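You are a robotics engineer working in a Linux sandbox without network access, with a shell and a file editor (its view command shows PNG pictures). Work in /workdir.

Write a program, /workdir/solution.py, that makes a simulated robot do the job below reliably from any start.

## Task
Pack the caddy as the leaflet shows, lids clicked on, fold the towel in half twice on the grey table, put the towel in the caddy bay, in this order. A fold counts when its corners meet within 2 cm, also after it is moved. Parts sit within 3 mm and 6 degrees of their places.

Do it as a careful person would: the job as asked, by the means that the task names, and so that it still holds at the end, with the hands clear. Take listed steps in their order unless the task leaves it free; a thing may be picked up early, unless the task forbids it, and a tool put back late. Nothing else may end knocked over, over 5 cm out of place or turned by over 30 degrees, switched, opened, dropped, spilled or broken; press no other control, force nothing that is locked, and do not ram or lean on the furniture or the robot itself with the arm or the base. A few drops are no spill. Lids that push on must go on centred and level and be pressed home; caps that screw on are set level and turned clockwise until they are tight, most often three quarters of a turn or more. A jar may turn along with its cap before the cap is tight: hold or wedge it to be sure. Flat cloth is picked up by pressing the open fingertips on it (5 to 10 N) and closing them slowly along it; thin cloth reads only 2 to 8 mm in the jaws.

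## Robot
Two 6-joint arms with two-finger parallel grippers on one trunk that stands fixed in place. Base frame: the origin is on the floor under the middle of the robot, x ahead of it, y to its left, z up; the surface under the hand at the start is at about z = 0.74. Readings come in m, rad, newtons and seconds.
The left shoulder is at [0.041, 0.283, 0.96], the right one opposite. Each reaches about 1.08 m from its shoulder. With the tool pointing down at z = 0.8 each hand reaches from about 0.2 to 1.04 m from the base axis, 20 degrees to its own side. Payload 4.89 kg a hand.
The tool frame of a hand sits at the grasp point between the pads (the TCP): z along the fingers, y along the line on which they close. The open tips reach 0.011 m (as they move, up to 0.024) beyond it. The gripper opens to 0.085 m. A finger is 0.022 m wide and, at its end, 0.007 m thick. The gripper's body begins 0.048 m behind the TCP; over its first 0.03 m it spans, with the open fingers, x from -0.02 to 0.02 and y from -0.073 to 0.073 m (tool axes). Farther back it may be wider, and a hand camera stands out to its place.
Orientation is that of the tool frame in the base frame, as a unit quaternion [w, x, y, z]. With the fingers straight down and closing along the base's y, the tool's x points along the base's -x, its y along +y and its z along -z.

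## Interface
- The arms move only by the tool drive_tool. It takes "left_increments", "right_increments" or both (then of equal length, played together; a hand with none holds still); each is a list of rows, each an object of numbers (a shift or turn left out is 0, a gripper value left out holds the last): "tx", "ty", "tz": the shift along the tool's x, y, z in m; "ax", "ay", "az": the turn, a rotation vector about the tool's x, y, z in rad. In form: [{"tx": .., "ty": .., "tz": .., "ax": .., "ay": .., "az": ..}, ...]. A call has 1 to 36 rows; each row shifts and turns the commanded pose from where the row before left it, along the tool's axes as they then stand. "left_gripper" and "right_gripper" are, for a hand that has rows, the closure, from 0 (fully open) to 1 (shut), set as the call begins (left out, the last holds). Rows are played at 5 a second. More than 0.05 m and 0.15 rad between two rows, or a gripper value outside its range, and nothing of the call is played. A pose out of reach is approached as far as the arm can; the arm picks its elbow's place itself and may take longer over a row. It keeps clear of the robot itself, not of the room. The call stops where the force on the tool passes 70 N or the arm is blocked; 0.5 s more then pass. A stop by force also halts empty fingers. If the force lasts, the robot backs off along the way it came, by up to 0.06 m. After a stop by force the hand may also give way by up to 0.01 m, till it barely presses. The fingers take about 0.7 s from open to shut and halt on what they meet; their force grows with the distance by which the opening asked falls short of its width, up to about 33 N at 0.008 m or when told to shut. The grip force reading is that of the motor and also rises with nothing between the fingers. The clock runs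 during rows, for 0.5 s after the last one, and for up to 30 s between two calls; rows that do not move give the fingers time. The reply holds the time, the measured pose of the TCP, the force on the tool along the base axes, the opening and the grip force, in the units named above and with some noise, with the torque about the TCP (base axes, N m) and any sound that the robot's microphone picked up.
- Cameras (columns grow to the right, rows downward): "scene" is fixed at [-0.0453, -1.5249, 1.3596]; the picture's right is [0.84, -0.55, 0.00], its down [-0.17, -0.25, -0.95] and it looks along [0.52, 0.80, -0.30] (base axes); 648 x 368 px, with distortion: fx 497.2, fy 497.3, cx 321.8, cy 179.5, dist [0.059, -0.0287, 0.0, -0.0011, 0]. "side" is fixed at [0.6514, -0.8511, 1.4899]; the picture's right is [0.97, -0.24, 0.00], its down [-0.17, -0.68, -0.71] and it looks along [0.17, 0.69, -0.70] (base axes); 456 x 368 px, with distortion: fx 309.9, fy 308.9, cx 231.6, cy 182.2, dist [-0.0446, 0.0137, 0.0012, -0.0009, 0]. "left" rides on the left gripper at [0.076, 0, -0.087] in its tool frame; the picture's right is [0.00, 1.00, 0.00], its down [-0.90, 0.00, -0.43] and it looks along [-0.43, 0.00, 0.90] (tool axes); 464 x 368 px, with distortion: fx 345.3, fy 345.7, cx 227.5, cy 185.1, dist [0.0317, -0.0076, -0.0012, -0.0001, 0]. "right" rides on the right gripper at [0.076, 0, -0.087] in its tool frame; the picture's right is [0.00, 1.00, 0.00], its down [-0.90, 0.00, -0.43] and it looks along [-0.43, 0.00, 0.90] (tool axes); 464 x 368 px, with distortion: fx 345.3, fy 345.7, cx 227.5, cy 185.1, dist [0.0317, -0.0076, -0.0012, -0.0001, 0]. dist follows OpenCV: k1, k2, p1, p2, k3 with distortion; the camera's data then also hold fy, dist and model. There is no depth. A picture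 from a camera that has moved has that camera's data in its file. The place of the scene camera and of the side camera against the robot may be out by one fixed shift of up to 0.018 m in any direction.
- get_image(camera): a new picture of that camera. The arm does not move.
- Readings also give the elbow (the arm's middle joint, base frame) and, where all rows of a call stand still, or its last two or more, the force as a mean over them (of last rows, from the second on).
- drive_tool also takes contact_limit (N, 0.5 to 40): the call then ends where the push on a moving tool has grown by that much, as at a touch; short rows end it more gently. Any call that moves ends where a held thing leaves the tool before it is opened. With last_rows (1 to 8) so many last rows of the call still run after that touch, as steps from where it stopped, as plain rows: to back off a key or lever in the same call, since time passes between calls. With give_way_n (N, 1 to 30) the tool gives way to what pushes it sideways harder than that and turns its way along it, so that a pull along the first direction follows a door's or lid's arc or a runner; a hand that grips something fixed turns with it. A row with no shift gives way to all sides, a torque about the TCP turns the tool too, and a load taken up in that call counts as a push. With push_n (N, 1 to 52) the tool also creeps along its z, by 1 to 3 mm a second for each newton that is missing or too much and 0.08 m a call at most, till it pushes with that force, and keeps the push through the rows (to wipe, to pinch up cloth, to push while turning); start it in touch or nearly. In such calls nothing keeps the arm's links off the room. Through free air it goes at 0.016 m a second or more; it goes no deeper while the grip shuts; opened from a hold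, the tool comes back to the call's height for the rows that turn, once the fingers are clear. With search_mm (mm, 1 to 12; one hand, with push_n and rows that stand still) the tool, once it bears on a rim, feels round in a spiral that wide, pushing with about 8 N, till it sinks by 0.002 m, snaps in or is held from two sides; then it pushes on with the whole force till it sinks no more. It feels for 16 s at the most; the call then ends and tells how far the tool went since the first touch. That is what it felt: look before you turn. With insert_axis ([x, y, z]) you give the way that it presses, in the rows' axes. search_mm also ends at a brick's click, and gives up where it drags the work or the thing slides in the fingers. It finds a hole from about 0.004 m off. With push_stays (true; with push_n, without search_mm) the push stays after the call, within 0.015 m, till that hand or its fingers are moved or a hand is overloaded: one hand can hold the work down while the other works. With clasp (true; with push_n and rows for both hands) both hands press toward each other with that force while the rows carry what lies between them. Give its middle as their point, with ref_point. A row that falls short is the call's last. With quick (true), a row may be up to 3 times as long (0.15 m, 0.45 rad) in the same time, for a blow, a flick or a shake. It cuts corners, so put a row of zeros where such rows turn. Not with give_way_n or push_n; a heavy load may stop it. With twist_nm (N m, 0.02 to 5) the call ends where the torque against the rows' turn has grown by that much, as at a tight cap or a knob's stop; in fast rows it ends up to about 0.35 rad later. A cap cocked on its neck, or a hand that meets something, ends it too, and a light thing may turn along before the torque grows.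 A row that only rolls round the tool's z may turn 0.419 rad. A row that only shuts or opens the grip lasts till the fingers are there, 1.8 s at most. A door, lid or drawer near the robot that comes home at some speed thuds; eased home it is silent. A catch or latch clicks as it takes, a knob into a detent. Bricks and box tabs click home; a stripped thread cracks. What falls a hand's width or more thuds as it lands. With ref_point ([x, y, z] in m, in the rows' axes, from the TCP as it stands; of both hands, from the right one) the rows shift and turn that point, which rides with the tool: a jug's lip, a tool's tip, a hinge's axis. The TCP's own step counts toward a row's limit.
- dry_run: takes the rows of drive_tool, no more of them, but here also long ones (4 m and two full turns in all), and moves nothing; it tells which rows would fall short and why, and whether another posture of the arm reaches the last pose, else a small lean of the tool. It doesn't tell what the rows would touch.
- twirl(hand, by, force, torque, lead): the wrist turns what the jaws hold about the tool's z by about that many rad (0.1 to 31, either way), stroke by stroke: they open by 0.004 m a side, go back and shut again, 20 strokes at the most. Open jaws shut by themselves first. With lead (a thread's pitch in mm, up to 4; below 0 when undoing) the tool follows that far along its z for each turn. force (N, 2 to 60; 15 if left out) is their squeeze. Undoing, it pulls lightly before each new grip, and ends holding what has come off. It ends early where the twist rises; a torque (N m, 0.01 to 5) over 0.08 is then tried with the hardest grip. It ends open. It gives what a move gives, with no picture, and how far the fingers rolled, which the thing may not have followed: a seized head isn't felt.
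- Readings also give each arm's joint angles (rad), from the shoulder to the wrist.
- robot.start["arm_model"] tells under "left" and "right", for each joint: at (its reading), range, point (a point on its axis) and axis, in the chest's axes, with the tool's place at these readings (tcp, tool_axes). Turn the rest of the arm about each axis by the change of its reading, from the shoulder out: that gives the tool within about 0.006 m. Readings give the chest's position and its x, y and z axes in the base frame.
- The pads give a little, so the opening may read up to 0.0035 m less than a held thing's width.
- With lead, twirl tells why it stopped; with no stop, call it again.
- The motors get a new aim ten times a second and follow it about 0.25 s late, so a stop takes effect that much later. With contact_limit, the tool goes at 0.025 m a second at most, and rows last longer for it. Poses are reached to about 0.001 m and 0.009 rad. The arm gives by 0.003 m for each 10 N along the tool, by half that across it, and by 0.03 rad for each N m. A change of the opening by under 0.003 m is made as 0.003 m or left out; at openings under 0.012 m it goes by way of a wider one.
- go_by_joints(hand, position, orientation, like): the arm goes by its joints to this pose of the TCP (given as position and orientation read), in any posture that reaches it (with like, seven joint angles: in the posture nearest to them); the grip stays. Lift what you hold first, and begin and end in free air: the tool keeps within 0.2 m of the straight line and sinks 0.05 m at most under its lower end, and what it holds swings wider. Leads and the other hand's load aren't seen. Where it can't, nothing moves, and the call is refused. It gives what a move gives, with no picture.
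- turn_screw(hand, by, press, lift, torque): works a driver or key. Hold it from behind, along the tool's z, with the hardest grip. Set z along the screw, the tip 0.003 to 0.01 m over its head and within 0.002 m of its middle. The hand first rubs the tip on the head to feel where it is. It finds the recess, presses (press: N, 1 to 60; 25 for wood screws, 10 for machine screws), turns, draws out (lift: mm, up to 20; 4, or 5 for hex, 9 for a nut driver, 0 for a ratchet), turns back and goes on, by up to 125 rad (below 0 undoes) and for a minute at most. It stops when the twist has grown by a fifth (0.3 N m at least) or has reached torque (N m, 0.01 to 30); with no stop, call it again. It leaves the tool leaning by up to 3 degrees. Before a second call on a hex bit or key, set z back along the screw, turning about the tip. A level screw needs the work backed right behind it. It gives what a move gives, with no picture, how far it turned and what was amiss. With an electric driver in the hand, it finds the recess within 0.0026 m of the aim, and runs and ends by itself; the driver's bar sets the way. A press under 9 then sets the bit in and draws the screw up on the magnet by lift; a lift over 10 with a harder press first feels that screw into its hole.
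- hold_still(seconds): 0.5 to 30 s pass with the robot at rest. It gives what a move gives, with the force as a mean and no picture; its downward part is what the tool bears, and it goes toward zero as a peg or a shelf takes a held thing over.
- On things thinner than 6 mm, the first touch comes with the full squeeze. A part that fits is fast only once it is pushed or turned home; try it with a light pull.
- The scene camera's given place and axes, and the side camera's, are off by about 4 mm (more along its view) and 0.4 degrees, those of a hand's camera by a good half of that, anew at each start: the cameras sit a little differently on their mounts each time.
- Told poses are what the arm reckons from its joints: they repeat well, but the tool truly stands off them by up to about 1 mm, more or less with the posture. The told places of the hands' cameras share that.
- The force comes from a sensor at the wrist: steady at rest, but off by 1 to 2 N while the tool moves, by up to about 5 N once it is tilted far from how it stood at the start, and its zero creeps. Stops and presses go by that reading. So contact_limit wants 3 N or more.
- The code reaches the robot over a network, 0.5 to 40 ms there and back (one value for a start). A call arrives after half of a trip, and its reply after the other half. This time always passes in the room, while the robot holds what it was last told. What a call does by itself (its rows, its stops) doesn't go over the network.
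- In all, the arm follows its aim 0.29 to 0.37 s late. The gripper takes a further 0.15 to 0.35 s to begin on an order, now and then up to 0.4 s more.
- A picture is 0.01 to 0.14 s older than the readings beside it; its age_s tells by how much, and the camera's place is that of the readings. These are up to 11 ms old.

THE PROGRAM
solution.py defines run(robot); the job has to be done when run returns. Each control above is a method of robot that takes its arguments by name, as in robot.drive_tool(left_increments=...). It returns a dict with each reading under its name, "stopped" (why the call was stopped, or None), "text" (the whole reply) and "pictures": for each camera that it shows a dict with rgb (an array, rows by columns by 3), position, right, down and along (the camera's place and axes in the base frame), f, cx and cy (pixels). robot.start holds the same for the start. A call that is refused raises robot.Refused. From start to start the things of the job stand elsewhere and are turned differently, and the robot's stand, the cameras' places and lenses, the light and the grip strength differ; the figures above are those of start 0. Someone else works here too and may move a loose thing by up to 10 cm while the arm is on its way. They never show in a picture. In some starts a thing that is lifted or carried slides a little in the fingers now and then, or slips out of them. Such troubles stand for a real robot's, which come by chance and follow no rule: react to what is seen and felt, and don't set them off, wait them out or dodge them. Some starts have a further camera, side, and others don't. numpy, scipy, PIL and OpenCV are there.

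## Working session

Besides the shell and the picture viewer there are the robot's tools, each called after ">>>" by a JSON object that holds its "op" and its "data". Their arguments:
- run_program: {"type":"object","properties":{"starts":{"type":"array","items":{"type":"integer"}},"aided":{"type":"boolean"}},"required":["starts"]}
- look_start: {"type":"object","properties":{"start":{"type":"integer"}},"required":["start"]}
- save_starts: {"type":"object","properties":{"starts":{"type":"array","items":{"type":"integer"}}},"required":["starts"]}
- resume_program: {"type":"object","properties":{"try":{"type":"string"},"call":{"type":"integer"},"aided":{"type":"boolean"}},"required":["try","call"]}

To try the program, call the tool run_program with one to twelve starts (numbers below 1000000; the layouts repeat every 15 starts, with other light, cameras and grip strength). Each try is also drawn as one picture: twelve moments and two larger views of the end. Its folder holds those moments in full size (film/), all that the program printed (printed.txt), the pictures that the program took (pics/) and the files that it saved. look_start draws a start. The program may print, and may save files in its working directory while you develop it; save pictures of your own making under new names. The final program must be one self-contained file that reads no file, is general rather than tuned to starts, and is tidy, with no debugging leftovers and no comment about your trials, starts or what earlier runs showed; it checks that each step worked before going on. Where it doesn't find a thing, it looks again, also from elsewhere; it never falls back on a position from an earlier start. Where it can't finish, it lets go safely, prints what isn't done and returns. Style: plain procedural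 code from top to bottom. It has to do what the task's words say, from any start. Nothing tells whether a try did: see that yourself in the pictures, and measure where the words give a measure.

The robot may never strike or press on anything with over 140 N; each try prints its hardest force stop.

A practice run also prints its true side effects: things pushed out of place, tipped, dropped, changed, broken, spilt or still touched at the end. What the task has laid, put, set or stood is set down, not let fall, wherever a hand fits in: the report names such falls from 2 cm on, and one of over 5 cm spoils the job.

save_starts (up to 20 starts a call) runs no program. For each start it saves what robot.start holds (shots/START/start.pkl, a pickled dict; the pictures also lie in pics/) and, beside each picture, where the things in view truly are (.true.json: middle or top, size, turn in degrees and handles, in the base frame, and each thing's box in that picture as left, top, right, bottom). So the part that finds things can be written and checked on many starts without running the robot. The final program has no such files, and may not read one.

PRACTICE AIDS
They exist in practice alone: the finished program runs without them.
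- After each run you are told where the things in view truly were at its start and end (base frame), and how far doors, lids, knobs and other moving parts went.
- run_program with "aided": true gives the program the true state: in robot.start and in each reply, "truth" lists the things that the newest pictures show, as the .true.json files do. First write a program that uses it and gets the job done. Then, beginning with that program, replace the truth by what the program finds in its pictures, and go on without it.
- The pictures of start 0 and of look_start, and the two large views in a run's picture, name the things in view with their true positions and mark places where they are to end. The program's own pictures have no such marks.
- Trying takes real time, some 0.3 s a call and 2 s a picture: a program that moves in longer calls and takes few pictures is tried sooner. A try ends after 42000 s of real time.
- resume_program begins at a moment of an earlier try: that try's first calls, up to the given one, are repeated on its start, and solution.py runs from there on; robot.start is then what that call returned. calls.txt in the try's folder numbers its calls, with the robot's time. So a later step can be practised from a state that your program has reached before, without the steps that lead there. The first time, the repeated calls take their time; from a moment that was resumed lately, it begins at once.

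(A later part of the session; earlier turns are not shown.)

View /workdir/v/a.png

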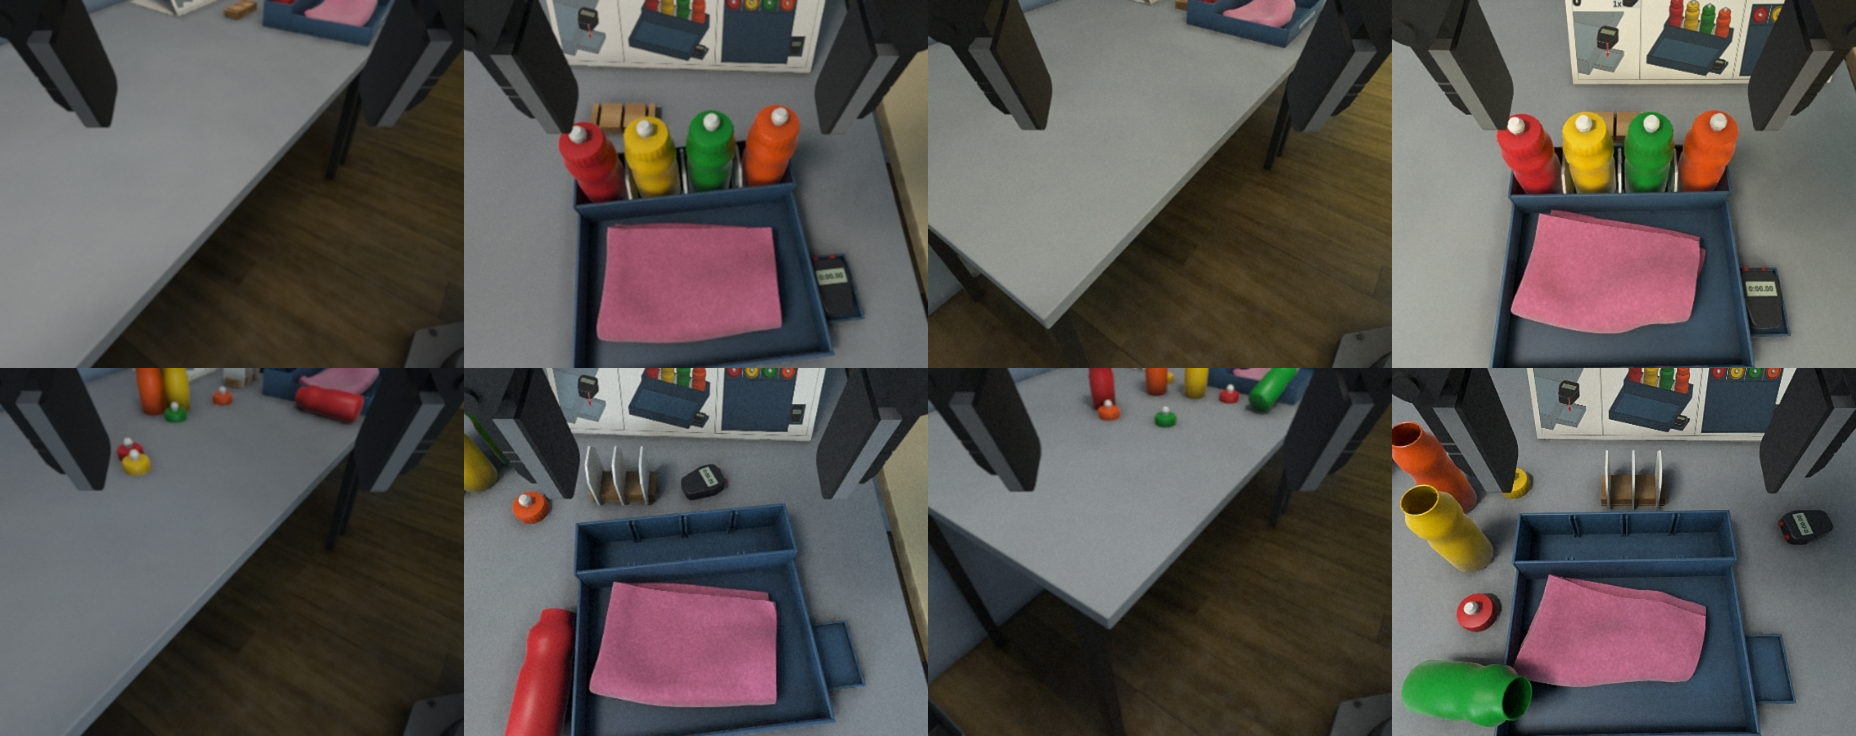

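```bash
cd /workdir && ls && wc -l src/* && cat src/e_towel.py
```

```text
__pycache__
build.sh
cases.py
cases19.py
e1.py
e2.py
e3.py
e4.py
e5.py
e6.py
emb.py
fake.py
final.py
geo.py
mont.py
off.py
pics
pk.py
runs
shots
solution.py
src
src_bak_019
src_bak_020
src_bak_021
src_v1
start0
sub.py
t_acc.py
t_c.py
t_cm.py
t_e.py
t_f.py
t_g.py
t_h.py
t_h2.py
t_j.py
t_k.py
t_l.py
t_model.py
t_pack.py
t_pd.py
t_plan.py
t_q.py
t_r.py
t_s.py
t_towel.py
t_u.py
t_v.py
t_vis.py
t_w.py
t_x.py
t_y.py
t_z.py
tc.py
tl.sh
v
   213 src/a_head.py
   102 src/b_motion.py
   505 src/c_vision.py
   332 src/d2_rescue.py
    86 src/d3_steps.py
   626 src/d_pack.py
    88 src/dev.py
   443 src/e_towel.py
    19 src/x1.py
    23 src/x2.py
    71 src/x3.py
    36 src/x4.py
    11 src/x5.py
    84 src/x6.py
    21 src/x7.py
    29 src/x8.py
    17 src/x9.py
    62 src/x_base.py
     9 src/z_run.py
  2777 total
# ---------------------------------------------------------------- handling cloth

def cloth_pose(hand, point, height, yaw, lean=(0.0, 0.0), opening=0.004):
    """The pose with the fingertips at a height over a table point, leaning outward as far as the reach needs."""
    pose = np.array([*point[:2], TABLE + height, *lean, yaw])
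    outward = unit(pose[:2] - PAN_AXIS[hand][:2])
    for _ in range(50):
        if spare_reach(hand, backed(pose, tip_reach(opening))) >= 0.012:
            break
        pose[3:5] += DEGREE * outward
    return within_reach(hand, backed(pose, tip_reach(opening)), 0.008)


def level_pose(point, height, roll, opening):
    """The nearly level pose, one finger over the other, with the lower fingertip at a height over a table point."""
    middle = np.array([*point, TABLE + height]) + opening / 2 * np.array([np.cos(LEVEL), 0.0, np.sin(LEVEL)])
    return backed(np.array([*middle, LEVEL, 0.0, roll]), tip_reach(opening))


def holding_hem(hem, roll, layers=0, opening=AJAR):
    """The pose of a hand that has the towel's hem between its fingers, over so many layers of cloth."""
    return level_pose(hem + (HEM_DEPTH, 0.0), 0.0105 + layers * LAYER, roll, opening)


def over(hand, height):
    """The hand's pose with the fingertips at least this high."""
    return cloth_pose(hand, tips_of(hand), max(height, tips_of(hand)[2] - TABLE), pose_of(hand)[5])


def stand_by(hand):
    """Where a hand waits while the other works on the towel."""
    return pose_at((0.47, state["middle"] + 0.05 + SIDE[hand] * 0.4, 1.02), -SIDE[hand] * 55 * DEGREE, 20 * DEGREE)


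def alone(hand, *poses, opening=FULL_OPENING):
    """Bring one empty hand through poses over the towel while the other stands by."""
    other = HANDS[hand == "left"]
    move_hands({hand: [over(hand, 0.2), *poses], other: [over(other, 0.2)] + [stand_by(other)] * len(poses)},
               openings={hand: opening, other: FULL_OPENING}, rest=1)


def survey(hand, point, height):
    """One hand's view of the towel from over a point."""
    alone(hand, cloth_pose(hand, np.array(point), height, 0.0))
    return look(hand)


def edge_near(hand, point, way, aside):
    """Where the hand's camera sees the towel's edge stand out farthest against a direction, near a point."""
    points, seen = towel_outline(look(hand))
    ahead, across = relative((*point, bearing(way)), points).T
    near = seen & (np.abs(ahead) < 0.045) & (np.abs(across) < aside)
    if not near.any():
        raise Trouble("the towel isn't where it was seen")
    return points[near & (ahead < ahead[near].min() + 0.0015)].mean(0)


def pinch(hand, point, way, about, bite, aside=0.03):
    """Pinch the towel at a point of its edge: one finger holds it down while the other sweeps the edge up against it.

    The way leads into the cloth, and the hand's yaw stays near the one given.
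    """
    opening, yaw = bite + 0.016, about + wrapped(bearing(way) - np.pi / 2 - about, np.pi)
    move(hand, over(hand, 0.13), cloth_pose(hand, point, 0.13, yaw), opening=FULL_OPENING, rest=1)
    edge = edge_near(hand, point, way, aside)
    note("close look", (edge - point) * 1000)

    def jaws(width, height, tilt=0.0):
        return cloth_pose(hand, edge + (bite - width / 2 * np.cos(tilt)) * way, height - width / 2 * np.sin(tilt),
                          yaw, tilt * way, width)

    move(hand, jaws(opening, 0.06), jaws(opening, 0.04), opening=opening)
    if not feel(hand, jaws(opening, 0.016), 6.0, 0.005):
        feel(hand, jaws(opening, -0.001), 6.0, 0.003)
    thick = tips_of(hand)[2] - TABLE
    note("pressed", thick, reading(hand, "force"))
    for width in np.linspace(opening, 0.0, 5)[int(thick < 0.0045):]:
        tilt = np.arcsin(np.clip((thick - 0.002) / (width + 0.007), 0.0, 0.4))
        follow({hand: [jaws(width, thick, tilt)]}, rest=1, push_n=7, openings={hand: width})
    state["pinching"].add(hand)
    peek("pinched")
    check_grips()


def take_hem(hems, rolls, opening):
    """Grip the towel by its faces where its hem overhangs the table: the lower finger goes under it and lifts it."""
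    edge, paths = state["edge"] - 0.005, {}
    for hand, (x, y) in hems.items():
        stops = ((x - 0.04, 0.03), (x - 0.035, -0.034), (edge, -0.034))
        paths[hand] = [over(hand, 0.12), cloth_pose(hand, (edge - 0.02, y), 0.14, rolls[hand], (LEVEL / 2, 0.0)),
                       *(level_pose((ahead, y), height, rolls[hand], opening) for ahead, height in stops)]
    move_hands(paths, openings=dict.fromkeys(hems, opening), step=0.03, rest=1)
    peek("under")
    move_hands({hand: [level_pose((edge, hem[1]), 0.0105, rolls[hand], opening),
                       holding_hem(hem, rolls[hand], opening=opening)] for hand, hem in hems.items()}, step=0.012)
    wait(hems, 1, AJAR)
    move_hands({hand: [holding_hem(hem, rolls[hand])] for hand, hem in hems.items()})
    wait(hems, 1, 0.0)
    state["pinching"] |= set(hems)
    peek("clasped", list(hems))
    check_grips()


def leave_hem(hands):
    state["pinching"] -= set(hands)
    wait(hands, 1, AJAR)
    peek("opened")
    move_hands({hand: [shifted(pose_of(hand), (-0.055, 0.0, 0.0))] for hand in hands}, step=0.014)


def check_grips():
    note("holding", [(hand, reading(hand, "opening"), reading(hand, "force")) for hand in state["pinching"]])
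    if any(reading(hand, "opening") < 0.001 for hand in state["pinching"]):
        raise Trouble("the towel isn't in the fingers")


def haul(paths, step=0.04, rest=0):
    """Move the hands that hold the towel."""
    if not follow(paths, step=step, rest=rest):
        raise Trouble("the towel slipped or caught: " + state["reply"]["stopped"])
    check_grips()


def unpinch(hands, away=(0.0, 0.0, 0.03), opening=0.05):
    state["pinching"] -= set(hands)
    wait(hands, 1, opening)
    move_hands({hand: [shifted(pose_of(hand), away)] for hand in hands}, step=0.015)


def lay_off():
    """Lay the towel on the table from whichever hand still holds it."""
    holding = [hand for hand in HANDS if hand in state["pinching"] and reading(hand, "opening") > 0.001]
    state["pinching"] = set()
    wait([hand for hand in HANDS if hand not in holding[:1]], 1, 0.05)
    for hand in holding[:1]:
        other, y = HANDS[hand == "left"], state["middle"]
        move(other, over(other, 0.2), stand_by(other))
        move(hand, over(hand, 0.5), cloth_pose(hand, (0.76, y - 0.04), 0.5, 0.0),
             cloth_pose(hand, (0.76, y + 0.22), 0.03, 0.0))
        unpinch([hand])


def abreast(span, y, yaws, stops):
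    """Paths for both hands side by side; each stop is an x, a height and a tilt away from the robot."""
    return {hand: [cloth_pose(hand, (x, y + SIDE[hand] * span / 2), height, yaw * DEGREE, (tilt * DEGREE, 0.0))
                   for x, height, tilt in stops] for hand, yaw in zip(HANDS, yaws)}


def drape(span, drop, y, yaws, hems, height):
    """Holding two corners a span apart, let the towel hang before the table, then draw it out over the edge.

    The hems are the x at which its lower end is to lie, on the left and on the right.
    """
    haul({hand: [over(hand, 0.12)] for hand in HANDS})
    edge, top = state["edge"], max(drop + 0.03, 0.34)
    haul(abreast(span, y, yaws, [(edge + 0.05, top, 0), (edge - 0.08, top, 0), (edge - 0.08, drop - 0.1, 0)]), rest=1)
    peek("hang2")
    haul({hand: abreast(span, y, yaws, [(edge + 0.1, drop / 2.5, 0), (hem + drop - 0.05, height + 0.02, 0),
                                        (hem + drop, height, 0)])[hand] for hand, hem in zip(HANDS, hems)}, 0.035)
    peek("draped")


# ---------------------------------------------------------------- spreading the towel

def pull_out(points):
    """Lift the towel out of the caddy by its middle and lay it on the table."""
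    caddy = state["caddy"]
    spot = placed(caddy, np.clip(relative(caddy, points.mean(0)), (-0.05, -0.085), (0.02, 0.085)))
    alone("right", *(cloth_pose("right", spot, height, caddy[2]) for height in (0.25, 0.08)), opening=0.06)
    feel("right", cloth_pose("right", spot, 0.004, caddy[2], opening=0.06), 6.0)
    for width in (0.04, 0.02, 0.0):
        wait(["right"], 2, width, push_n=7)
    state["pinching"].add("right")
    haul({"right": [over("right", 0.08), cloth_pose("right", spot - (0.04, 0.0), 0.5, 0.0)]}, 0.02)
    lay_off()


def inward(points, tip):
    """The way into the cloth from a corner of its outline."""
    return unit(unit(points[np.abs(length(points - tip) - 0.03) < 0.005] - tip).mean(0))


def flaw(corner):
    """How unlike a flat corner of the towel a corner of its outline is."""
    return abs(corner["angle"] - 88 * DEGREE) / 3 + 150 * corner["crooked"] + 10 * (corner["tip"][0] < state["edge"] + 0.008)


def trail():
    """Let the towel hang from the left hand and draw it out along the table; gives its outline and its trailing end."""
    y, here = state["middle"] + 0.06, tips_of("left")
    move("right", stand_by("right"))
    haul({"left": [over("left", 0.06), cloth_pose("left", (0.72, here[1] - 0.08), DIAGONAL + 0.01, 0.0),
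                   cloth_pose("left", (0.7, y - 0.18), DIAGONAL + 0.01, 0.0)]}, rest=3)
    haul({"left": [cloth_pose("left", (0.7, y - 0.16), DIAGONAL - 0.05, 0.0), cloth_pose("left", (0.72, y - 0.07), DIAGONAL - 0.08, 0.0),
                   cloth_pose("left", (0.8, y + 0.25), 0.11, 0.0), cloth_pose("left", (0.82, y + 0.32), 0.04, 0.0)]})
    move("right", cloth_pose("right", (0.66, y - 0.07), 0.28, 0.0), rest=1)
    points, seen = towel_outline(look("right"))
    peek("trailed")
    return points, points[np.argmax(length(points - tips_of("left")[:2]) * seen)]


def lay_triangle(points, tip):
    """With the trailing end in the right hand, drape the towel over its diagonal.

    Gives its outline then, and the corners that lie clear on the robot's side of the diagonal, from the left hand on.
    """
    span = DIAGONAL - 2 * BITE - 0.018
    pinch("right", tip, inward(points, tip), 30 * DEGREE, BITE)
    drape(span, 0.21, state["middle"] + span / 2 - 0.11, (-30, 30), [state["edge"] + 0.05] * 2, 0.012)
    unpinch(["right"])
    held = tips_of("left")
    haul({"left": [cloth_pose("left", held, 0.02, 0.0, (0.0, -20 * DEGREE))],
          "right": [cloth_pose("right", (0.66, held[1] - 0.24), 0.28, 0.0)]}, rest=1)
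    wait(["right"], 1, FULL_OPENING)
    points, seen = towel_outline(look("right"))
    note("triangle corners", [(corner["tip"], length(corner["tip"] - held[:2]), round(corner["angle"] / DEGREE), round(flaw(corner), 2)) for corner in towel_corners(points, seen)])
    tips = [corner["tip"] for corner in towel_corners(points, seen) if flaw(corner) < 0.4
            and abs(corner["angle"] - np.pi / 2) < 12 * DEGREE and corner["tip"][0] < held[0] - 0.1]
    return points, sorted(tips, key=lambda tip: length(tip - held[:2]))


def spread(points, seen, setbacks):
    """Find two corners across the towel, from them the two of a short side, and lay it out by those."""
    corners = sorted(towel_corners(points, seen), key=flaw)
    note("heap corners", [(corner["tip"], round(corner["angle"] / DEGREE), round(flaw(corner), 2)) for corner in corners])
    tip = corners[setbacks // 2 % len(corners)]["tip"] if corners else points[np.argmax(points[:, 1])]
    for _ in range(4):
        pinch("left", tip, inward(points, tip), 45 * DEGREE, BITE)
        points, tip = trail()
        note("trail length", length(tip - tips_of("left")[:2]), tip)
        if length(tip - tips_of("left")[:2]) > DIAGONAL - BITE - 0.04:
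            points, tips = lay_triangle(points, tip)
            if tips:
                tip = tips[0]
                if 0.19 < length(tip - tips_of("left")[:2]) < 0.27:
                    break
            else:
                points, tip = trail()
        unpinch(["left"])
        move("right", stand_by("right"))
    else:
        raise Trouble("can't make out a short side of the towel")
    beneath = length(tip - tips_of("left")[:2]) < (0.224, 0.232, 0.215)[setbacks % 3]
    note("beneath", beneath, length(tip - tips_of("left")[:2]))
    inset, hem = BITE / np.sqrt(2), state["edge"] - OVERHANG - 0.002
    pinch("right", tip, inward(points, tip), 60 * DEGREE, BITE)
    drape(TOWEL_WIDTH - 2 * inset - 0.006, TOWEL_LENGTH - inset, state["middle"], (-60 if beneath else 60, 70),
          (hem - 0.014, hem), 0.012)
    unpinch(HANDS)


# ---------------------------------------------------------------- folding

def lies_open(points, seen):
    """Whether the towel lies spread out, with a short side along the table's edge."""
    left, right = (points[np.argmax(points @ (-1, SIDE[hand]))] for hand in HANDS)
    area = cv2.contourArea(points.astype(np.float32)) / (TOWEL_LENGTH * TOWEL_WIDTH)
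    note("near corners", left, right, length(left - right), "area", area)
    off = np.abs((left + right) / 2 - (state["edge"] - OVERHANG, state["middle"]))
    return (area > 0.72 and abs(length(left - right) - TOWEL_WIDTH + 0.01) < 0.03 and abs(left[0] - right[0]) < 0.045
            and np.all(off < (0.06, 0.05)))


def nudge(hand, corner, by):
    """Draw one side of the open towel away from the robot, or toward it, with a fingertip near its leading end."""
    spot = np.array([state["edge"] + (0.3 if by > 0 else 0.02 - by), corner[1] - SIDE[hand] * 0.03])
    spot[0] = max(spot[0], corner[0] + 0.02)
    alone(hand, *(cloth_pose(hand, spot, height, 0.0) for height in (0.07, 0.03)), opening=0.0)
    feel(hand, cloth_pose(hand, spot, -0.001, 0.0), 4.0)
    follow({hand: [shifted(pose_of(hand), (by, 0.0, 0.0))]}, step=0.006, push_n=5)


def overhanging_corners():
    """See to it that the near hem of the open towel hangs a little over the table's edge; gives its corners.

    It is seen aslant from the front, so that a hem that droops looks as long as it is.
    """
    for allowed in (0.007, 0.007, 0.009, 0.011, 0.013):
        outline = towel_outline(survey("right", (state["edge"] - 0.08, state["middle"] + 0.02), 0.22))
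        corners = {hand: square_corner(*outline, (-1, SIDE[hand])) for hand in HANDS}
        note("hem corners", corners)
        peek("hem", ["right"])
        misses = np.array([state["edge"] - OVERHANG - 0.008 - corners[hand][0] for hand in HANDS])
        if max(np.abs(misses).max(), np.ptp(misses)) < allowed:
            return corners
        for hand, miss in zip(HANDS, misses):
            if abs(miss) > 0.0035:
                nudge(hand, corners[hand], miss)
    raise Trouble("the towel's hem doesn't come to lie over the table's edge")


def first_fold():
    """Take the near corners, draw the towel out by them, and bring them back over the other two."""
    corners = overhanging_corners()
    y, edge, span = state["middle"], state["edge"], TOWEL_WIDTH - 2 * HEM_INSET
    rolls = {hand: -SIDE[hand] * np.pi / 2 for hand in HANDS}
    take_hem({hand: corners[hand] - (0.0, SIDE[hand] * HEM_INSET) for hand in HANDS}, rolls, 0.065)
    longer = np.zeros(2)
    for allowed in (0.006, 0.008, 0.011):
        drape(span, TOWEL_LENGTH - HEM_DEPTH - 0.008, y, (-90, 90), edge - OVERHANG + 0.008 + longer, 0.035)
        haul(abreast(span, y, (-90, 90), [(edge + 0.3, 0.07, 0), (edge + 0.2, 0.125, 0), (edge + 0.125, 0.125, 0),
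                                          (edge + 0.06, 0.1, 15), (edge + 0.015, 0.055, 40)]), 0.03, 1)
        left, right = lower = np.array([square_corner(*towel_outline(look(hand)), (-1, SIDE[hand]), 0.03) for hand in HANDS])
        note("lower corners", lower.tolist())
        peek("back")
        misses = edge - OVERHANG - lower[:, 0]
        longer += np.clip(misses, -0.03, 0.03)
        if max(np.abs(misses).max(), np.ptp(misses)) < allowed and abs(left[1] - right[1] - TOWEL_WIDTH - 0.003) < 0.014:
            break
    else:
        raise Trouble("the towel doesn't come to lie straight")
    y, xs = right[1] + TOWEL_WIDTH / 2 + 0.001, lower[:, 0] + 0.002 - np.clip(longer, -0.008, 0.008)
    haul({hand: [holding_hem(np.array([x, y + SIDE[hand] * span / 2]), rolls[hand], 1)] for hand, x in zip(HANDS, xs)},
         0.015, 1)
    peek("over")
    leave_hem(HANDS)


def folded_corners(view, folds, facing=0.0, z=TABLE + LAYER):
    """Check the folded towel and give its outline's corners: near right, far right, far left, near left.

    Its hems lie at the near end when one faces along the heading given.
    """
    points, seen = towel_outline(view, z)
    frame = (0.0, 0.0, facing + wrapped(cv2.minAreaRect(points.astype(np.float32))[2] * DEGREE - facing, np.pi / 2))
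    corners = placed(frame, [square_corner(relative(frame, points), seen, way)
                             for way in ((-1, -1), (1, -1), (1, 1), (-1, 1))])
    sides, width = length(corners - np.roll(corners, -1, 0)), TOWEL_WIDTH / folds
    ways = unit(corners[[1, 3]] - corners[0])
    ledges = [ledge(view, corners[0], *pair) for pair in (ways, ways[::-1])]
    note("rectangle", sides, "ledges", np.array(ledges), "angle", wrapped(frame[2] - facing) / DEGREE)
    if np.any(np.abs(sides - (0.213, width + 0.008, 0.213, width + 0.002)) > (0.02, 0.025, 0.02, 0.018)):
        raise Trouble("the towel isn't folded in half")
    if np.hypot(*ledges) > 0.018:
        raise Trouble("the towel's corners don't meet")
    return corners


def second_fold(corners):
    """Turn the left half of the folded towel over onto the right half, like a page."""
    near_right, far_right, far_left, near_left = corners
    leftward, away = unit(near_left - near_right), unit(far_left - near_left)
    inset, depth = 0.024, 0.022
    move("right", over("right", 0.3))
    take_hem({"left": near_left - inset * leftward}, {"left": np.pi / 2}, 0.07)
    for bite in (0.04, 0.046, 0.052):
        pinch("right", far_left - depth * away, -leftward, 0.0, bite, 0.006)
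        if reading("right", "opening") > 0.0055:
            break
        unpinch(["right"], opening=bite + 0.025)
    else:
        raise Trouble("can't pinch both layers of the towel")
    goals = {"left": holding_hem(near_right + (inset + 0.008) * leftward - 0.004 * away, -np.pi / 2, 2),
             "right": cloth_pose("right", far_right - depth * away + (bite - 0.005) * leftward, 0.024, pose_of("right")[5],
                                 15 * DEGREE * leftward)}
    paths = {}
    for hand, goal in goals.items():
        start = pose_of(hand)
        bow = np.array([-0.008 * (hand == "right"), 0.0, 0.39 * abs(goal[1] - start[1]), 0.0, 0.0, 0.0])
        paths[hand] = []
        for angle in np.linspace(0, np.pi, 13)[1:]:
            pose = start + (1 - np.cos(angle)) / 2 * (goal - start) + np.sin(angle) * bow
            pose[5] = start[5] + angle / np.pi * (goal - start)[5]
            paths[hand].append(pose)
    haul(paths, rest=1)
    peek("over")
    unpinch(["right"], (*(-0.055 * leftward), 0.02), bite + 0.01)
    move("right", over("right", 0.15))
    peek("far let go", ["right"])
    leave_hem(["left"])


def stow_towel(corners):
    """Take the folded towel by its hem and draw it over the wall into the bay, the same side up."""
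    caddy, inset = state["caddy"], 0.03
    take_hem({"right": corners[0] + inset * unit(corners[3] - corners[0])}, {"right": -np.pi / 2}, 0.08)
    y, lean = tips_of("right")[1], 40 * DEGREE * heading(caddy[2] + np.pi / 2)

    def in_bay(along, height, share):
        return cloth_pose("right", placed(caddy, (TOWEL_WIDTH / 4 - 0.005 - inset, along)), height, caddy[2], share * lean)

    low = 0.02
    while clearance(obstacles(), "right", in_bay(-0.073, low, 1.0), 0.032) < 0.003:
        low += 0.002
    note("low", low)
    haul({"right": [cloth_pose("right", (state["edge"] + 0.025, y), 0.09, -np.pi / 2, (45 * DEGREE, 0.0)),
                    cloth_pose("right", (state["edge"] + 0.085, y), 0.21, -np.pi / 2),
                    in_bay(max(relative(caddy, (0.7, y))[1], 0.22), 0.22, 0.0)]}, 0.03, 1)
    stops = [(0.19, 0.2, 0.2), (0.1, 0.16, 0.6), (0.03, 0.12, 0.9), (-0.04, low + 0.025, 1.0), (-0.073, low, 1.0)]
    haul({"right": [in_bay(*stop) for stop in stops]}, 0.02, 1)
    peek("in bay")
    state["pinching"] = set()
    wait(["right"], 1, 0.032)
    move("right", raised(backed(pose_of("right"), 0.05), 0.005), step=0.012)
    travel("right", pose_at((*placed(caddy, (0.095, -0.09)), 1.08), caddy[2], -20 * DEGREE), rest=1, opening=FULL_OPENING)
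    view = look("right")
    peek("end", ["right"])
    folded_corners(view, 2, caddy[2] + np.pi / 2, TABLE + 4 * LAYER)
    if np.any(np.abs(relative(caddy, towel_outline(view, TABLE + 4 * LAYER)[0])) > (0.106, 0.146)):
        raise Trouble("the towel hangs over the bay's wall")


def towel_on_table():
    """See where the towel lies, and get it out of the caddy if it is in there; gives the y of its middle."""
    move_hands({"left": [over("left", 0.2), overview_pose("left")], "right": [over("right", 0.2), above_caddy()]},
               openings=dict.fromkeys(HANDS, FULL_OPENING), rest=1)
    points = find_towel(look("right"), 0.01)
    if points is not None and np.all(np.abs(relative(state["caddy"], points)) < (0.085, 0.13), axis=1).sum() > 15:
        pull_out(points)
        peek("pulled out")
        return state["middle"] + 0.05
    points = find_towel(look("left"), 0.01)
    if points is None:
        points = search_for("towel", lambda view: find_towel(view, 0.01))
    return points[:, 1].mean()


def do_towel():
    state["middle"] = y = max(0.02, placed(state["caddy"], [(-0.096, 0.1375), (0.165, 0.1375)])[:, 1].max() + 0.24)
    state["towel"] = []
    x = state["edge"] + 0.03
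    for setbacks in range(9):
        try:
            outline = towel_outline(survey("left", (x, towel_on_table()), 0.48))
            peek("survey", ["left"])
            if setbacks % 3 == 2 or not lies_open(*outline):
                spread(*outline, setbacks)
                if not lies_open(*towel_outline(survey("left", (x, y), 0.48))):
                    raise Trouble("the towel doesn't lie open")
            first_fold()
            view = survey("right", (x, y), 0.24)
            peek("fold1", ["right"])
            second_fold(folded_corners(view, 1))
            view = survey("right", (x, y - 0.12), 0.2)
            peek("fold2", ["right"])
            stow_towel(folded_corners(view, 2))
            return
        except Trouble as trouble:
            print("Trying again:", trouble)
            lay_off()
    raise Trouble("the towel isn't folded and in the bay")
```

```bash
cd /workdir && cat src/a_head.py src/b_motion.py src/z_run.py src/dev.py
```

```text
"""Pack the training caddy, fold the towel in half twice and lay it in the caddy's bay.

Lengths are in metres and angles in radians.
A place is (x, y, heading) on the table.
A pose of a hand is (x, y, z, lean x, lean y, yaw): the tool points down, is turned by the yaw
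and is then swung by the lean, a level vector that points where the fingertips swing to.
A lie is a 4 x 4 matrix that takes a thing's own frame, about its middle and with z up, to the base frame.
"""
from itertools import product

import cv2
import numpy as np
from scipy.ndimage import maximum_filter1d, minimum_filter1d, uniform_filter1d
from scipy.optimize import least_squares
from scipy.sparse import coo_matrix
from scipy.sparse.csgraph import dijkstra
from scipy.spatial import ConvexHull, cKDTree
from scipy.spatial.transform import Rotation

TABLE = 0.74
HANDS = ("left", "right")
SIDE = {"left": 1, "right": -1}
DEGREE = np.pi / 180

# The arms and grippers.
PAN_AXIS = {"left": np.array([0.06, 0.42, 0.96]), "right": np.array([0.06, -0.42, 0.96])}
INWARD = {"left": -0.134, "right": 0.134}
ARM, WRIST, TOOL = 0.817, 0.1, 0.242
FULL_OPENING = 0.085
POINTING_DOWN = np.diag([-1.0, 1.0, -1.0])
UPSIDE_DOWN = np.diag([1.0, -1.0, -1.0, 1.0])

# The caddy, from the middle of its bay: x toward the bottle row, y to the left.
CADDY_FLOOR = TABLE + 0.004
ROW_X, ROW_TOP, PITCH = 0.1286, TABLE + 0.06, 0.068
POCKET = (-0.0253, -0.1635)
BAY_TOP = TABLE + 0.04
RACK_TOP = TABLE + 0.022

# The parts.
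DIVIDER_HEIGHT, DIVIDER_GRIP = 0.076, 0.024
BOTTLE_HEIGHT, NECK = 0.14, 0.041
LID_WIDTH, LID_HEIGHT, SPOUT_TOP = 0.047, 0.017, 0.034
LID_SEAT = CADDY_FLOOR + BOTTLE_HEIGHT - 0.012
WATCH_LENGTH, WATCH_WIDTH, WATCH_HEIGHT, DISPLAY_X = 0.064, 0.049, 0.02, 0.0103
COLOURS = ("red", "yellow", "green", "orange")
TOWEL_LENGTH, TOWEL_WIDTH, LAYER = 0.414, 0.274, 0.005
DIAGONAL = np.hypot(TOWEL_LENGTH, TOWEL_WIDTH)
WATCH, DIVIDER = ("stopwatch", "black"), ("divider", "grey")
BOTTLES, LIDS = ([(kind, colour) for colour in COLOURS] for kind in ("bottle", "lid"))

# The grip on the towel's faces where its hem overhangs the table.
LEVEL = 68 * DEGREE
OVERHANG, HEM_DEPTH, HEM_INSET, AJAR = 0.019, 0.026, 0.034, 0.028
BITE = 0.038

# The room that the parts take: half sides, rounding and height.
SIZES = {"bottle": (0.0, 0.0, 0.028, BOTTLE_HEIGHT), "lid": (0.0, 0.0, 0.024, SPOUT_TOP),
         "stopwatch": (0.014, 0.006, 0.018, WATCH_HEIGHT)}
MIDDLE = {"bottle": BOTTLE_HEIGHT / 2, "lid": LID_HEIGHT / 2, "stopwatch": WATCH_HEIGHT / 2}

# Hue (degrees), its tolerance, and the least and most saturation.
PAINT = {"red": (358, 8, 0.58, 1.0), "orange": (16, 9, 0.62, 1.0), "yellow": (45, 13, 0.6, 1.0),
         "green": (128, 30, 0.4, 1.0), "blue": (210, 22, 0.27, 1.0), "pink": (343, 20, 0.2, 0.8),
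         "brown": (31, 12, 0.35, 0.8)}

state = {}


class Trouble(Exception):
    """A step did not go as meant."""


def name_of(thing):
    return " ".join(thing[::-1])


# ---------------------------------------------------------------- geometry

def heading(angle):
    return np.array([np.cos(angle), np.sin(angle)])


def bearing(vector):
    return np.arctan2(vector[1], vector[0])


def wrapped(angle, period=2 * np.pi):
    return (angle + period / 2) % period - period / 2


def length(vector):
    return np.linalg.norm(vector, axis=-1)


def unit(vector):
    return vector / np.maximum(length(vector), 1e-12)[..., None]


def placed(place, points):
    """Points of a thing's own frame in the base frame; heights stay as they are."""
    points = np.array(points, float)
    c, s = heading(place[2])
    points[..., :2] = points[..., :2] @ np.array([[c, s], [-s, c]]) + place[:2]
    return points


def relative(place, points):
    """Table points of the base frame in a thing's own frame."""
    return placed((0.0, 0.0, -place[2]), np.asarray(points)[..., :2] - place[:2])


def pose_at(point, yaw=0.0, tilt=0.0):
    """The pose with the TCP at a point and the fingertips swung away from the hand's camera."""
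    return np.array([*point, *(tilt * heading(yaw)), yaw], float)


def swing(lean):
    return Rotation.from_rotvec(lean @ [[0.0, -1.0, 0.0], [1.0, 0.0, 0.0]]).as_matrix()


def tool_axes(pose):
    return swing(pose[..., 3:5]) @ Rotation.from_rotvec(pose[..., 5:] * [0.0, 0.0, 1.0]).as_matrix() @ POINTING_DOWN


def pose_from(position, axes):
    lean = unit(axes[:2, 2]) * np.arctan2(length(axes[:2, 2]), -axes[2, 2])
    return np.array([*position, *lean, bearing(-(swing(lean).T @ axes)[:, 0])])


def lie_of(turns, middles):
    lies = np.zeros((*np.shape(middles)[:-1], 4, 4))
    lies[..., :3, :3], lies[..., :3, 3], lies[..., 3, 3] = turns, middles, 1.0
    return lies


def lying_points(lie, points):
    return points @ lie[:3, :3].T + lie[:3, 3]


def corners_of(kind):
    """The corners of a thing's convex hull in its own frame."""
    if kind == "divider":
        half = [(0.0315, -0.038), (0.0315, 0.018), (0.0157, 0.038)]
        return np.array([(side * x, y, z) for x, z in half for side in (-1, 1) for y in (-0.0015, 0.0015)])
    if kind == "stopwatch":
        half = [(0.0315, 0.013), (0.027, 0.02), (0.008, 0.024), (-0.027, 0.017), (-0.0315, 0.011)]
        return np.array([(x, side * y, z) for x, y in half for side in (-1, 1) for z in (-0.009, 0.009)])
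    profile = {"bottle": [(0.028, -0.068), (0.028, 0.042), (NECK / 2, 0.07)],
               "lid": [(LID_WIDTH / 2, -0.008), (LID_WIDTH / 2, 0.008)]}[kind]
    return np.array([(*(radius * heading(k * np.pi / 8)), z) for radius, z in profile for k in range(16)])


def shifted(pose, shift):
    return pose + np.array([*shift, 0.0, 0.0, 0.0])


def raised(pose, by):
    return shifted(pose, (0.0, 0.0, by))


def at_height(pose, z):
    return raised(pose, z - pose[2])


def backed(pose, by):
    return shifted(pose, -by * tool_axes(pose)[:, 2])


def tip_reach(opening):
    """How far the fingertips stand beyond the TCP."""
    return np.sqrt(0.057 ** 2 - (opening / 2 - 0.005) ** 2) - 0.0325


def tips_at(point, yaw, tilt, opening):
    """The pose that has the middle between the fingertips at a point."""
    return backed(pose_at(point, yaw, tilt), tip_reach(opening))


def outward_yaw(hand, point):
    """The heading of the upright plane in which an arm reaches out to a point."""
    offset = point[:2] - PAN_AXIS[hand][:2]
    return bearing(offset) - np.arcsin(INWARD[hand] / length(offset))


def wrist_joints(hand, pose):
    """The middles of the three wrist joints, from the hand back to the forearm."""
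    along = tool_axes(pose)[:, 2]
    last = pose[:3] - TOOL * along
    across = np.array([*heading(outward_yaw(hand, last) + np.pi / 2), 0.0])
    middle = last - WRIST * unit(np.cross(along, across))
    return np.array([last, middle, middle - INWARD[hand] * across])


def spare_reach(hand, pose):
    """How much of the arm's length is left over at a pose; below zero it can't be reached."""
    last, middle, first = wrist_joints(hand, pose)
    twist = max(np.arccos(np.clip(tool_axes(pose)[:, 0] @ unit(middle - last), -1, 1)), abs(pose[5] - outward_yaw(hand, last)))
    if twist > 165 * DEGREE:
        return -1.0
    return ARM - length(first - PAN_AXIS[hand])


def within_reach(hand, pose, spare=0.012):
    """The pose, drawn toward the shoulder as far as the arm needs it."""
    inward = -unit(pose[:2] - PAN_AXIS[hand][:2])
    for _ in range(150):
        if not -1.0 < spare_reach(hand, pose) < spare:
            break
        pose = shifted(pose, (*(0.003 * inward), 0.0))
    return pose


# ---------------------------------------------------------------- moving

def reading(hand, name):
    return np.array(state["reply"][f"{hand}_{name}"], float)


def pose_of(hand):
    w, x, y, z = reading(hand, "orientation")
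    return pose_from(reading(hand, "position"), Rotation.from_quat([x, y, z, w]).as_matrix())


def tips_of(hand):
    return backed(pose_of(hand), -tip_reach(reading(hand, "opening")))[:3]


def row_between(first, second):
    axes = tool_axes(first)
    turn = Rotation.from_matrix(axes.T @ tool_axes(second)).as_rotvec()
    values = [*(axes.T @ (second[:3] - first[:3])), *turn]
    return {name: float(value) for name, value in zip(("tx", "ty", "tz", "ax", "ay", "az"), values)}


def note_slip():
    """Keep in mind where the held thing was lost, and break the step off."""
    held, state["held"] = state["held"], None
    if held["thing"] not in state["stowed"]:
        state["loose"].pop(held["thing"], None)
        state["fallen"][held["thing"]] = tips_of(held["hand"])
    raise Trouble(f"the {name_of(held['thing'])} slipped out of the fingers")


def drive(rows, openings, **options):
    """Play rows for one hand or both; True if they all ran."""
    for hand, opening in openings.items():
        options[hand + "_gripper"] = float(np.clip(1 - opening / FULL_OPENING, 0.0, 1.0))
    for first in range(0, len(next(iter(rows.values()))), 36):
        part = {hand + "_increments": rows[hand][first:first + 36] for hand in rows}
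        state["reply"] = state["robot"].drive_tool(**part, **options)
        state["heard"] += " ".join(line for line in state["reply"]["text"].splitlines() if line.startswith("heard"))
        if state["held"] and "left the tool" in str(state["reply"]["stopped"]):
            note_slip()
        if state["reply"]["stopped"]:
            return False
    return True


def follow(paths, step=0.045, rest=0, openings=None, **options):
    """Take each hand through its poses, in step with the other; True if nothing stopped them."""
    now = {hand: pose_of(hand) for hand in paths}
    rows = {hand: [] for hand in paths}
    for goals in zip(*paths.values()):
        changes = {hand: goal - now[hand] for hand, goal in zip(paths, goals)}
        count = 1
        for goal, change in zip(goals, changes.values()):
            lean = max(length(goal[3:5]), length((goal - change)[3:5]))
            turn = np.hypot(length(change[3:5]), change[5]) * (1 + 0.12 * lean)
            count = max(count, int(np.ceil(max(length(change[:3]) / step, turn / 0.135))))
        for hand, change in changes.items():
            poses = [now[hand] + change * k / count for k in range(count + 1)]
            rows[hand] += [row_between(a, b) for a, b in zip(poses, poses[1:])]
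            now[hand] = poses[-1]
    rows = {hand: rows[hand] + [{"tx": 0.0}] * rest for hand in rows}
    return drive(rows, openings or {}, **options)


def move_hands(paths, **options):
    """Go through free air and make sure that the hands got there."""
    while not follow(paths, **options):
        if "left the tool" not in state["reply"]["stopped"]:
            raise Trouble("a move was stopped: " + state["reply"]["stopped"])
    for hand, path in paths.items():
        if length(pose_of(hand)[:3] - path[-1][:3]) > 0.02:
            raise Trouble(f"the {hand} hand fell short of its goal")


def move(hand, *poses, opening=None, **options):
    move_hands({hand: poses}, openings={} if opening is None else {hand: opening}, **options)


def settle(hand, pose):
    """Take out what is left between the hand and a pose close by."""
    for _ in range(3):
        if length(pose_of(hand)[:2] - pose[:2]) < 0.00025:
            break
        move(hand, pose, rest=1)


def feel(hand, pose, limit=5.0, step=0.004):
    """Go slowly toward a pose; True if the hand met something on the way."""
    return not follow({hand: [pose]}, step=step, contact_limit=limit)


def wait(hands, count, opening=None, **options):
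    openings = {} if opening is None else {hand: opening for hand in hands}
    return drive({hand: [{"tx": 0.0}] * count for hand in hands}, openings, **options)


def set_jaws(hand, opening):
    wait([hand], 1, opening)
    return float(reading(hand, "opening"))


def run(robot):
    state.clear()
    state.update(robot=robot, reply=robot.start, heard="", white={}, mount={hand: np.zeros(6) for hand in HANDS},
                 racked=[], failed=[], filled=[], fallen={}, loose={}, stowed=set(), mouth={}, towel=[], held=None, pinching=set())
    try:
        pack()
        do_towel()
    except Trouble as trouble:
        print("Not done:", trouble)


# ======== development only
import pickle as _pk, time as _time, sys as _sys, builtins as _bi
np.set_printoptions(precision=4, suppress=True, linewidth=200)
_LOG=open('log.txt','w'); _N=[0,0]
def print(*a):
    t=state.get('reply',{}).get('t',0)
    s=' '.join(('%.4f'%x if isinstance(x,(float,np.floating)) else str(x)) for x in a).replace('np.float64','').replace('np.float32','')
    _LOG.write('[%6.1f c%d] %s\n'%(t,_N[1],s)); _LOG.flush()
    if s.startswith('Not done'): _bi.print(s)
note=print
def _stack(): 
    f=_sys._getframe(2); o=[]
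    while f and f.f_code.co_name!='run':
        if f.f_code.co_name not in('w','attempt','move_hands','follow','drive','<lambda>','stow_next','pack'): o.append(f.f_code.co_name)
        f=f.f_back
    return '<'.join(o[:4])
class _R:
    def __init__(s,r): s.r=r; s.start=r.start; s.Refused=r.Refused
    def drive_tool(s,**k):
        _N[1]+=1; r=s.r.drive_tool(**k)
        ex=[l for l in r['text'].split('\n') if not l.startswith(('left','right','chest','t:'))]
        ex=[l[:260] for l in ex if 'changed by as much as was asked' not in l]
        if ex: state['reply']=r; print('   !',_stack(),ex)
        return r
    def get_image(s,camera):
        _N[1]+=1; r=s.r.get_image(camera=camera); _N[0]+=1
        tag=_stack().split('<'); tag=tag[1] if tag[0]=='look' and len(tag)>1 else tag[0]
        st={k:v for k,v in state.items() if k not in('robot','reply')}
        _pk.dump((r['pictures'][camera],r.get('truth'),{k:v for k,v in state['reply'].items() if k not in('pictures','truth')},st),open('%03d_%s_%s.pkl'%(_N[1],camera,tag),'wb'))
        state['truth']=r.get('truth')
        return r
    def __getattr__(s,n): return getattr(s.r,n)
def _trace(n,show=True):
    f=globals()[n]
    def w(*a,**k):
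        r=f(*a,**k)
        print(n,*[x for x in a if isinstance(x,(str,tuple,float))],'->',r if show else '')
        return r
    w.__name__=n; globals()[n]=w
for _n in ('find_caddy','find_rack','find_dividers','read_leaflet','pick','sight'): _trace(_n)
_cal=calibrate
def calibrate():
    _cal(); print('calibrated',state['caddy'],state['mount']['right']*1000,'edge',state['edge'])
_run=run
_pack=pack
def pack():
    tr=state['robot'].start.get('truth') or []
    for t in tr:
        if t['name']=='caddy bay': state['bay0']=np.array(t['top'][:2])
        if t['name']=='towel': state['tw']=t
    _pack(); print('PACKED')
def run(robot):
    t=_time.time()
    try: _run(_R(robot))
    except Exception:
        import traceback; print(traceback.format_exc()); raise
    finally: print('wall',_time.time()-t)
_att=attempt
def attempt(step,*a,**k):
    try: return _att(step,*a,tries=3)
    except Trouble as t: print('GAVE UP',t)
BAYS=[[0.73,-0.37],[0.73,-0.416],[0.737,-0.403],[0.735,-0.448],[0.736,-0.449],[0.741,-0.31],[0.74,-0.318],[0.741,-0.36],[0.726,-0.389],[0.716,-0.497],[0.731,-0.341],[0.743,-0.307],[0.724,-0.372],[0.732,-0.45],[0.723,-0.309]]
def peek(tag,own=()):
    if 'truth' not in state['robot'].start: return
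    idle=[h for h in HANDS if tips_of(h)[0]<0.6 and tips_of(h)[2]>0.95 and h not in state['pinching']]
    t=[]
    for cam in list(own)+idle[:1]+['scene']:
        _N[1]+=1; r=state['robot'].r.get_image(camera=cam)
        cv2.imwrite('%03d_%s_%s.png'%(_N[1],cam,tag.replace(' ','')),r['pictures'][cam]['rgb'][:,:,::-1] if cam=='scene' else r['pictures'][cam]['rgb'][::-1,::-1,::-1])
        t=[x for x in r['truth'] if x['name']=='towel']
        if t and (cam not in own or idle==[] and cam=='x' or cam==own[-1] and tag!='clasped'): break
    if t:
        c=np.array(t[0]['own_corners']); d=np.round(1000*length(c[:,None]-c)[np.triu_indices(4,1)]).astype(int)
        print('PEEK',tag,np.round(1000*(c-[0,0,TABLE])).astype(int).tolist(),'d',d.tolist(),'open',t[0]['lies_open'],'top',round(1000*(t[0]['top_z']-TABLE)),'tips',[np.round(1000*(tips_of(h)-[0,0,TABLE])).astype(int).tolist() for h in HANDS if h in state['pinching']])
    else: print('PEEK',tag,'not seen')

_drv=drive
CAP=[1500]
def drive(*a,**k):
    if state['reply'].get('t',0)>CAP[0]: print('CAP reached'); raise SystemExit
    return _drv(*a,**k)
_dt=do_towel
def do_towel():
    CAP[0]=state['reply']['t']+440
    try: _dt()
    except SystemExit: pass
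```

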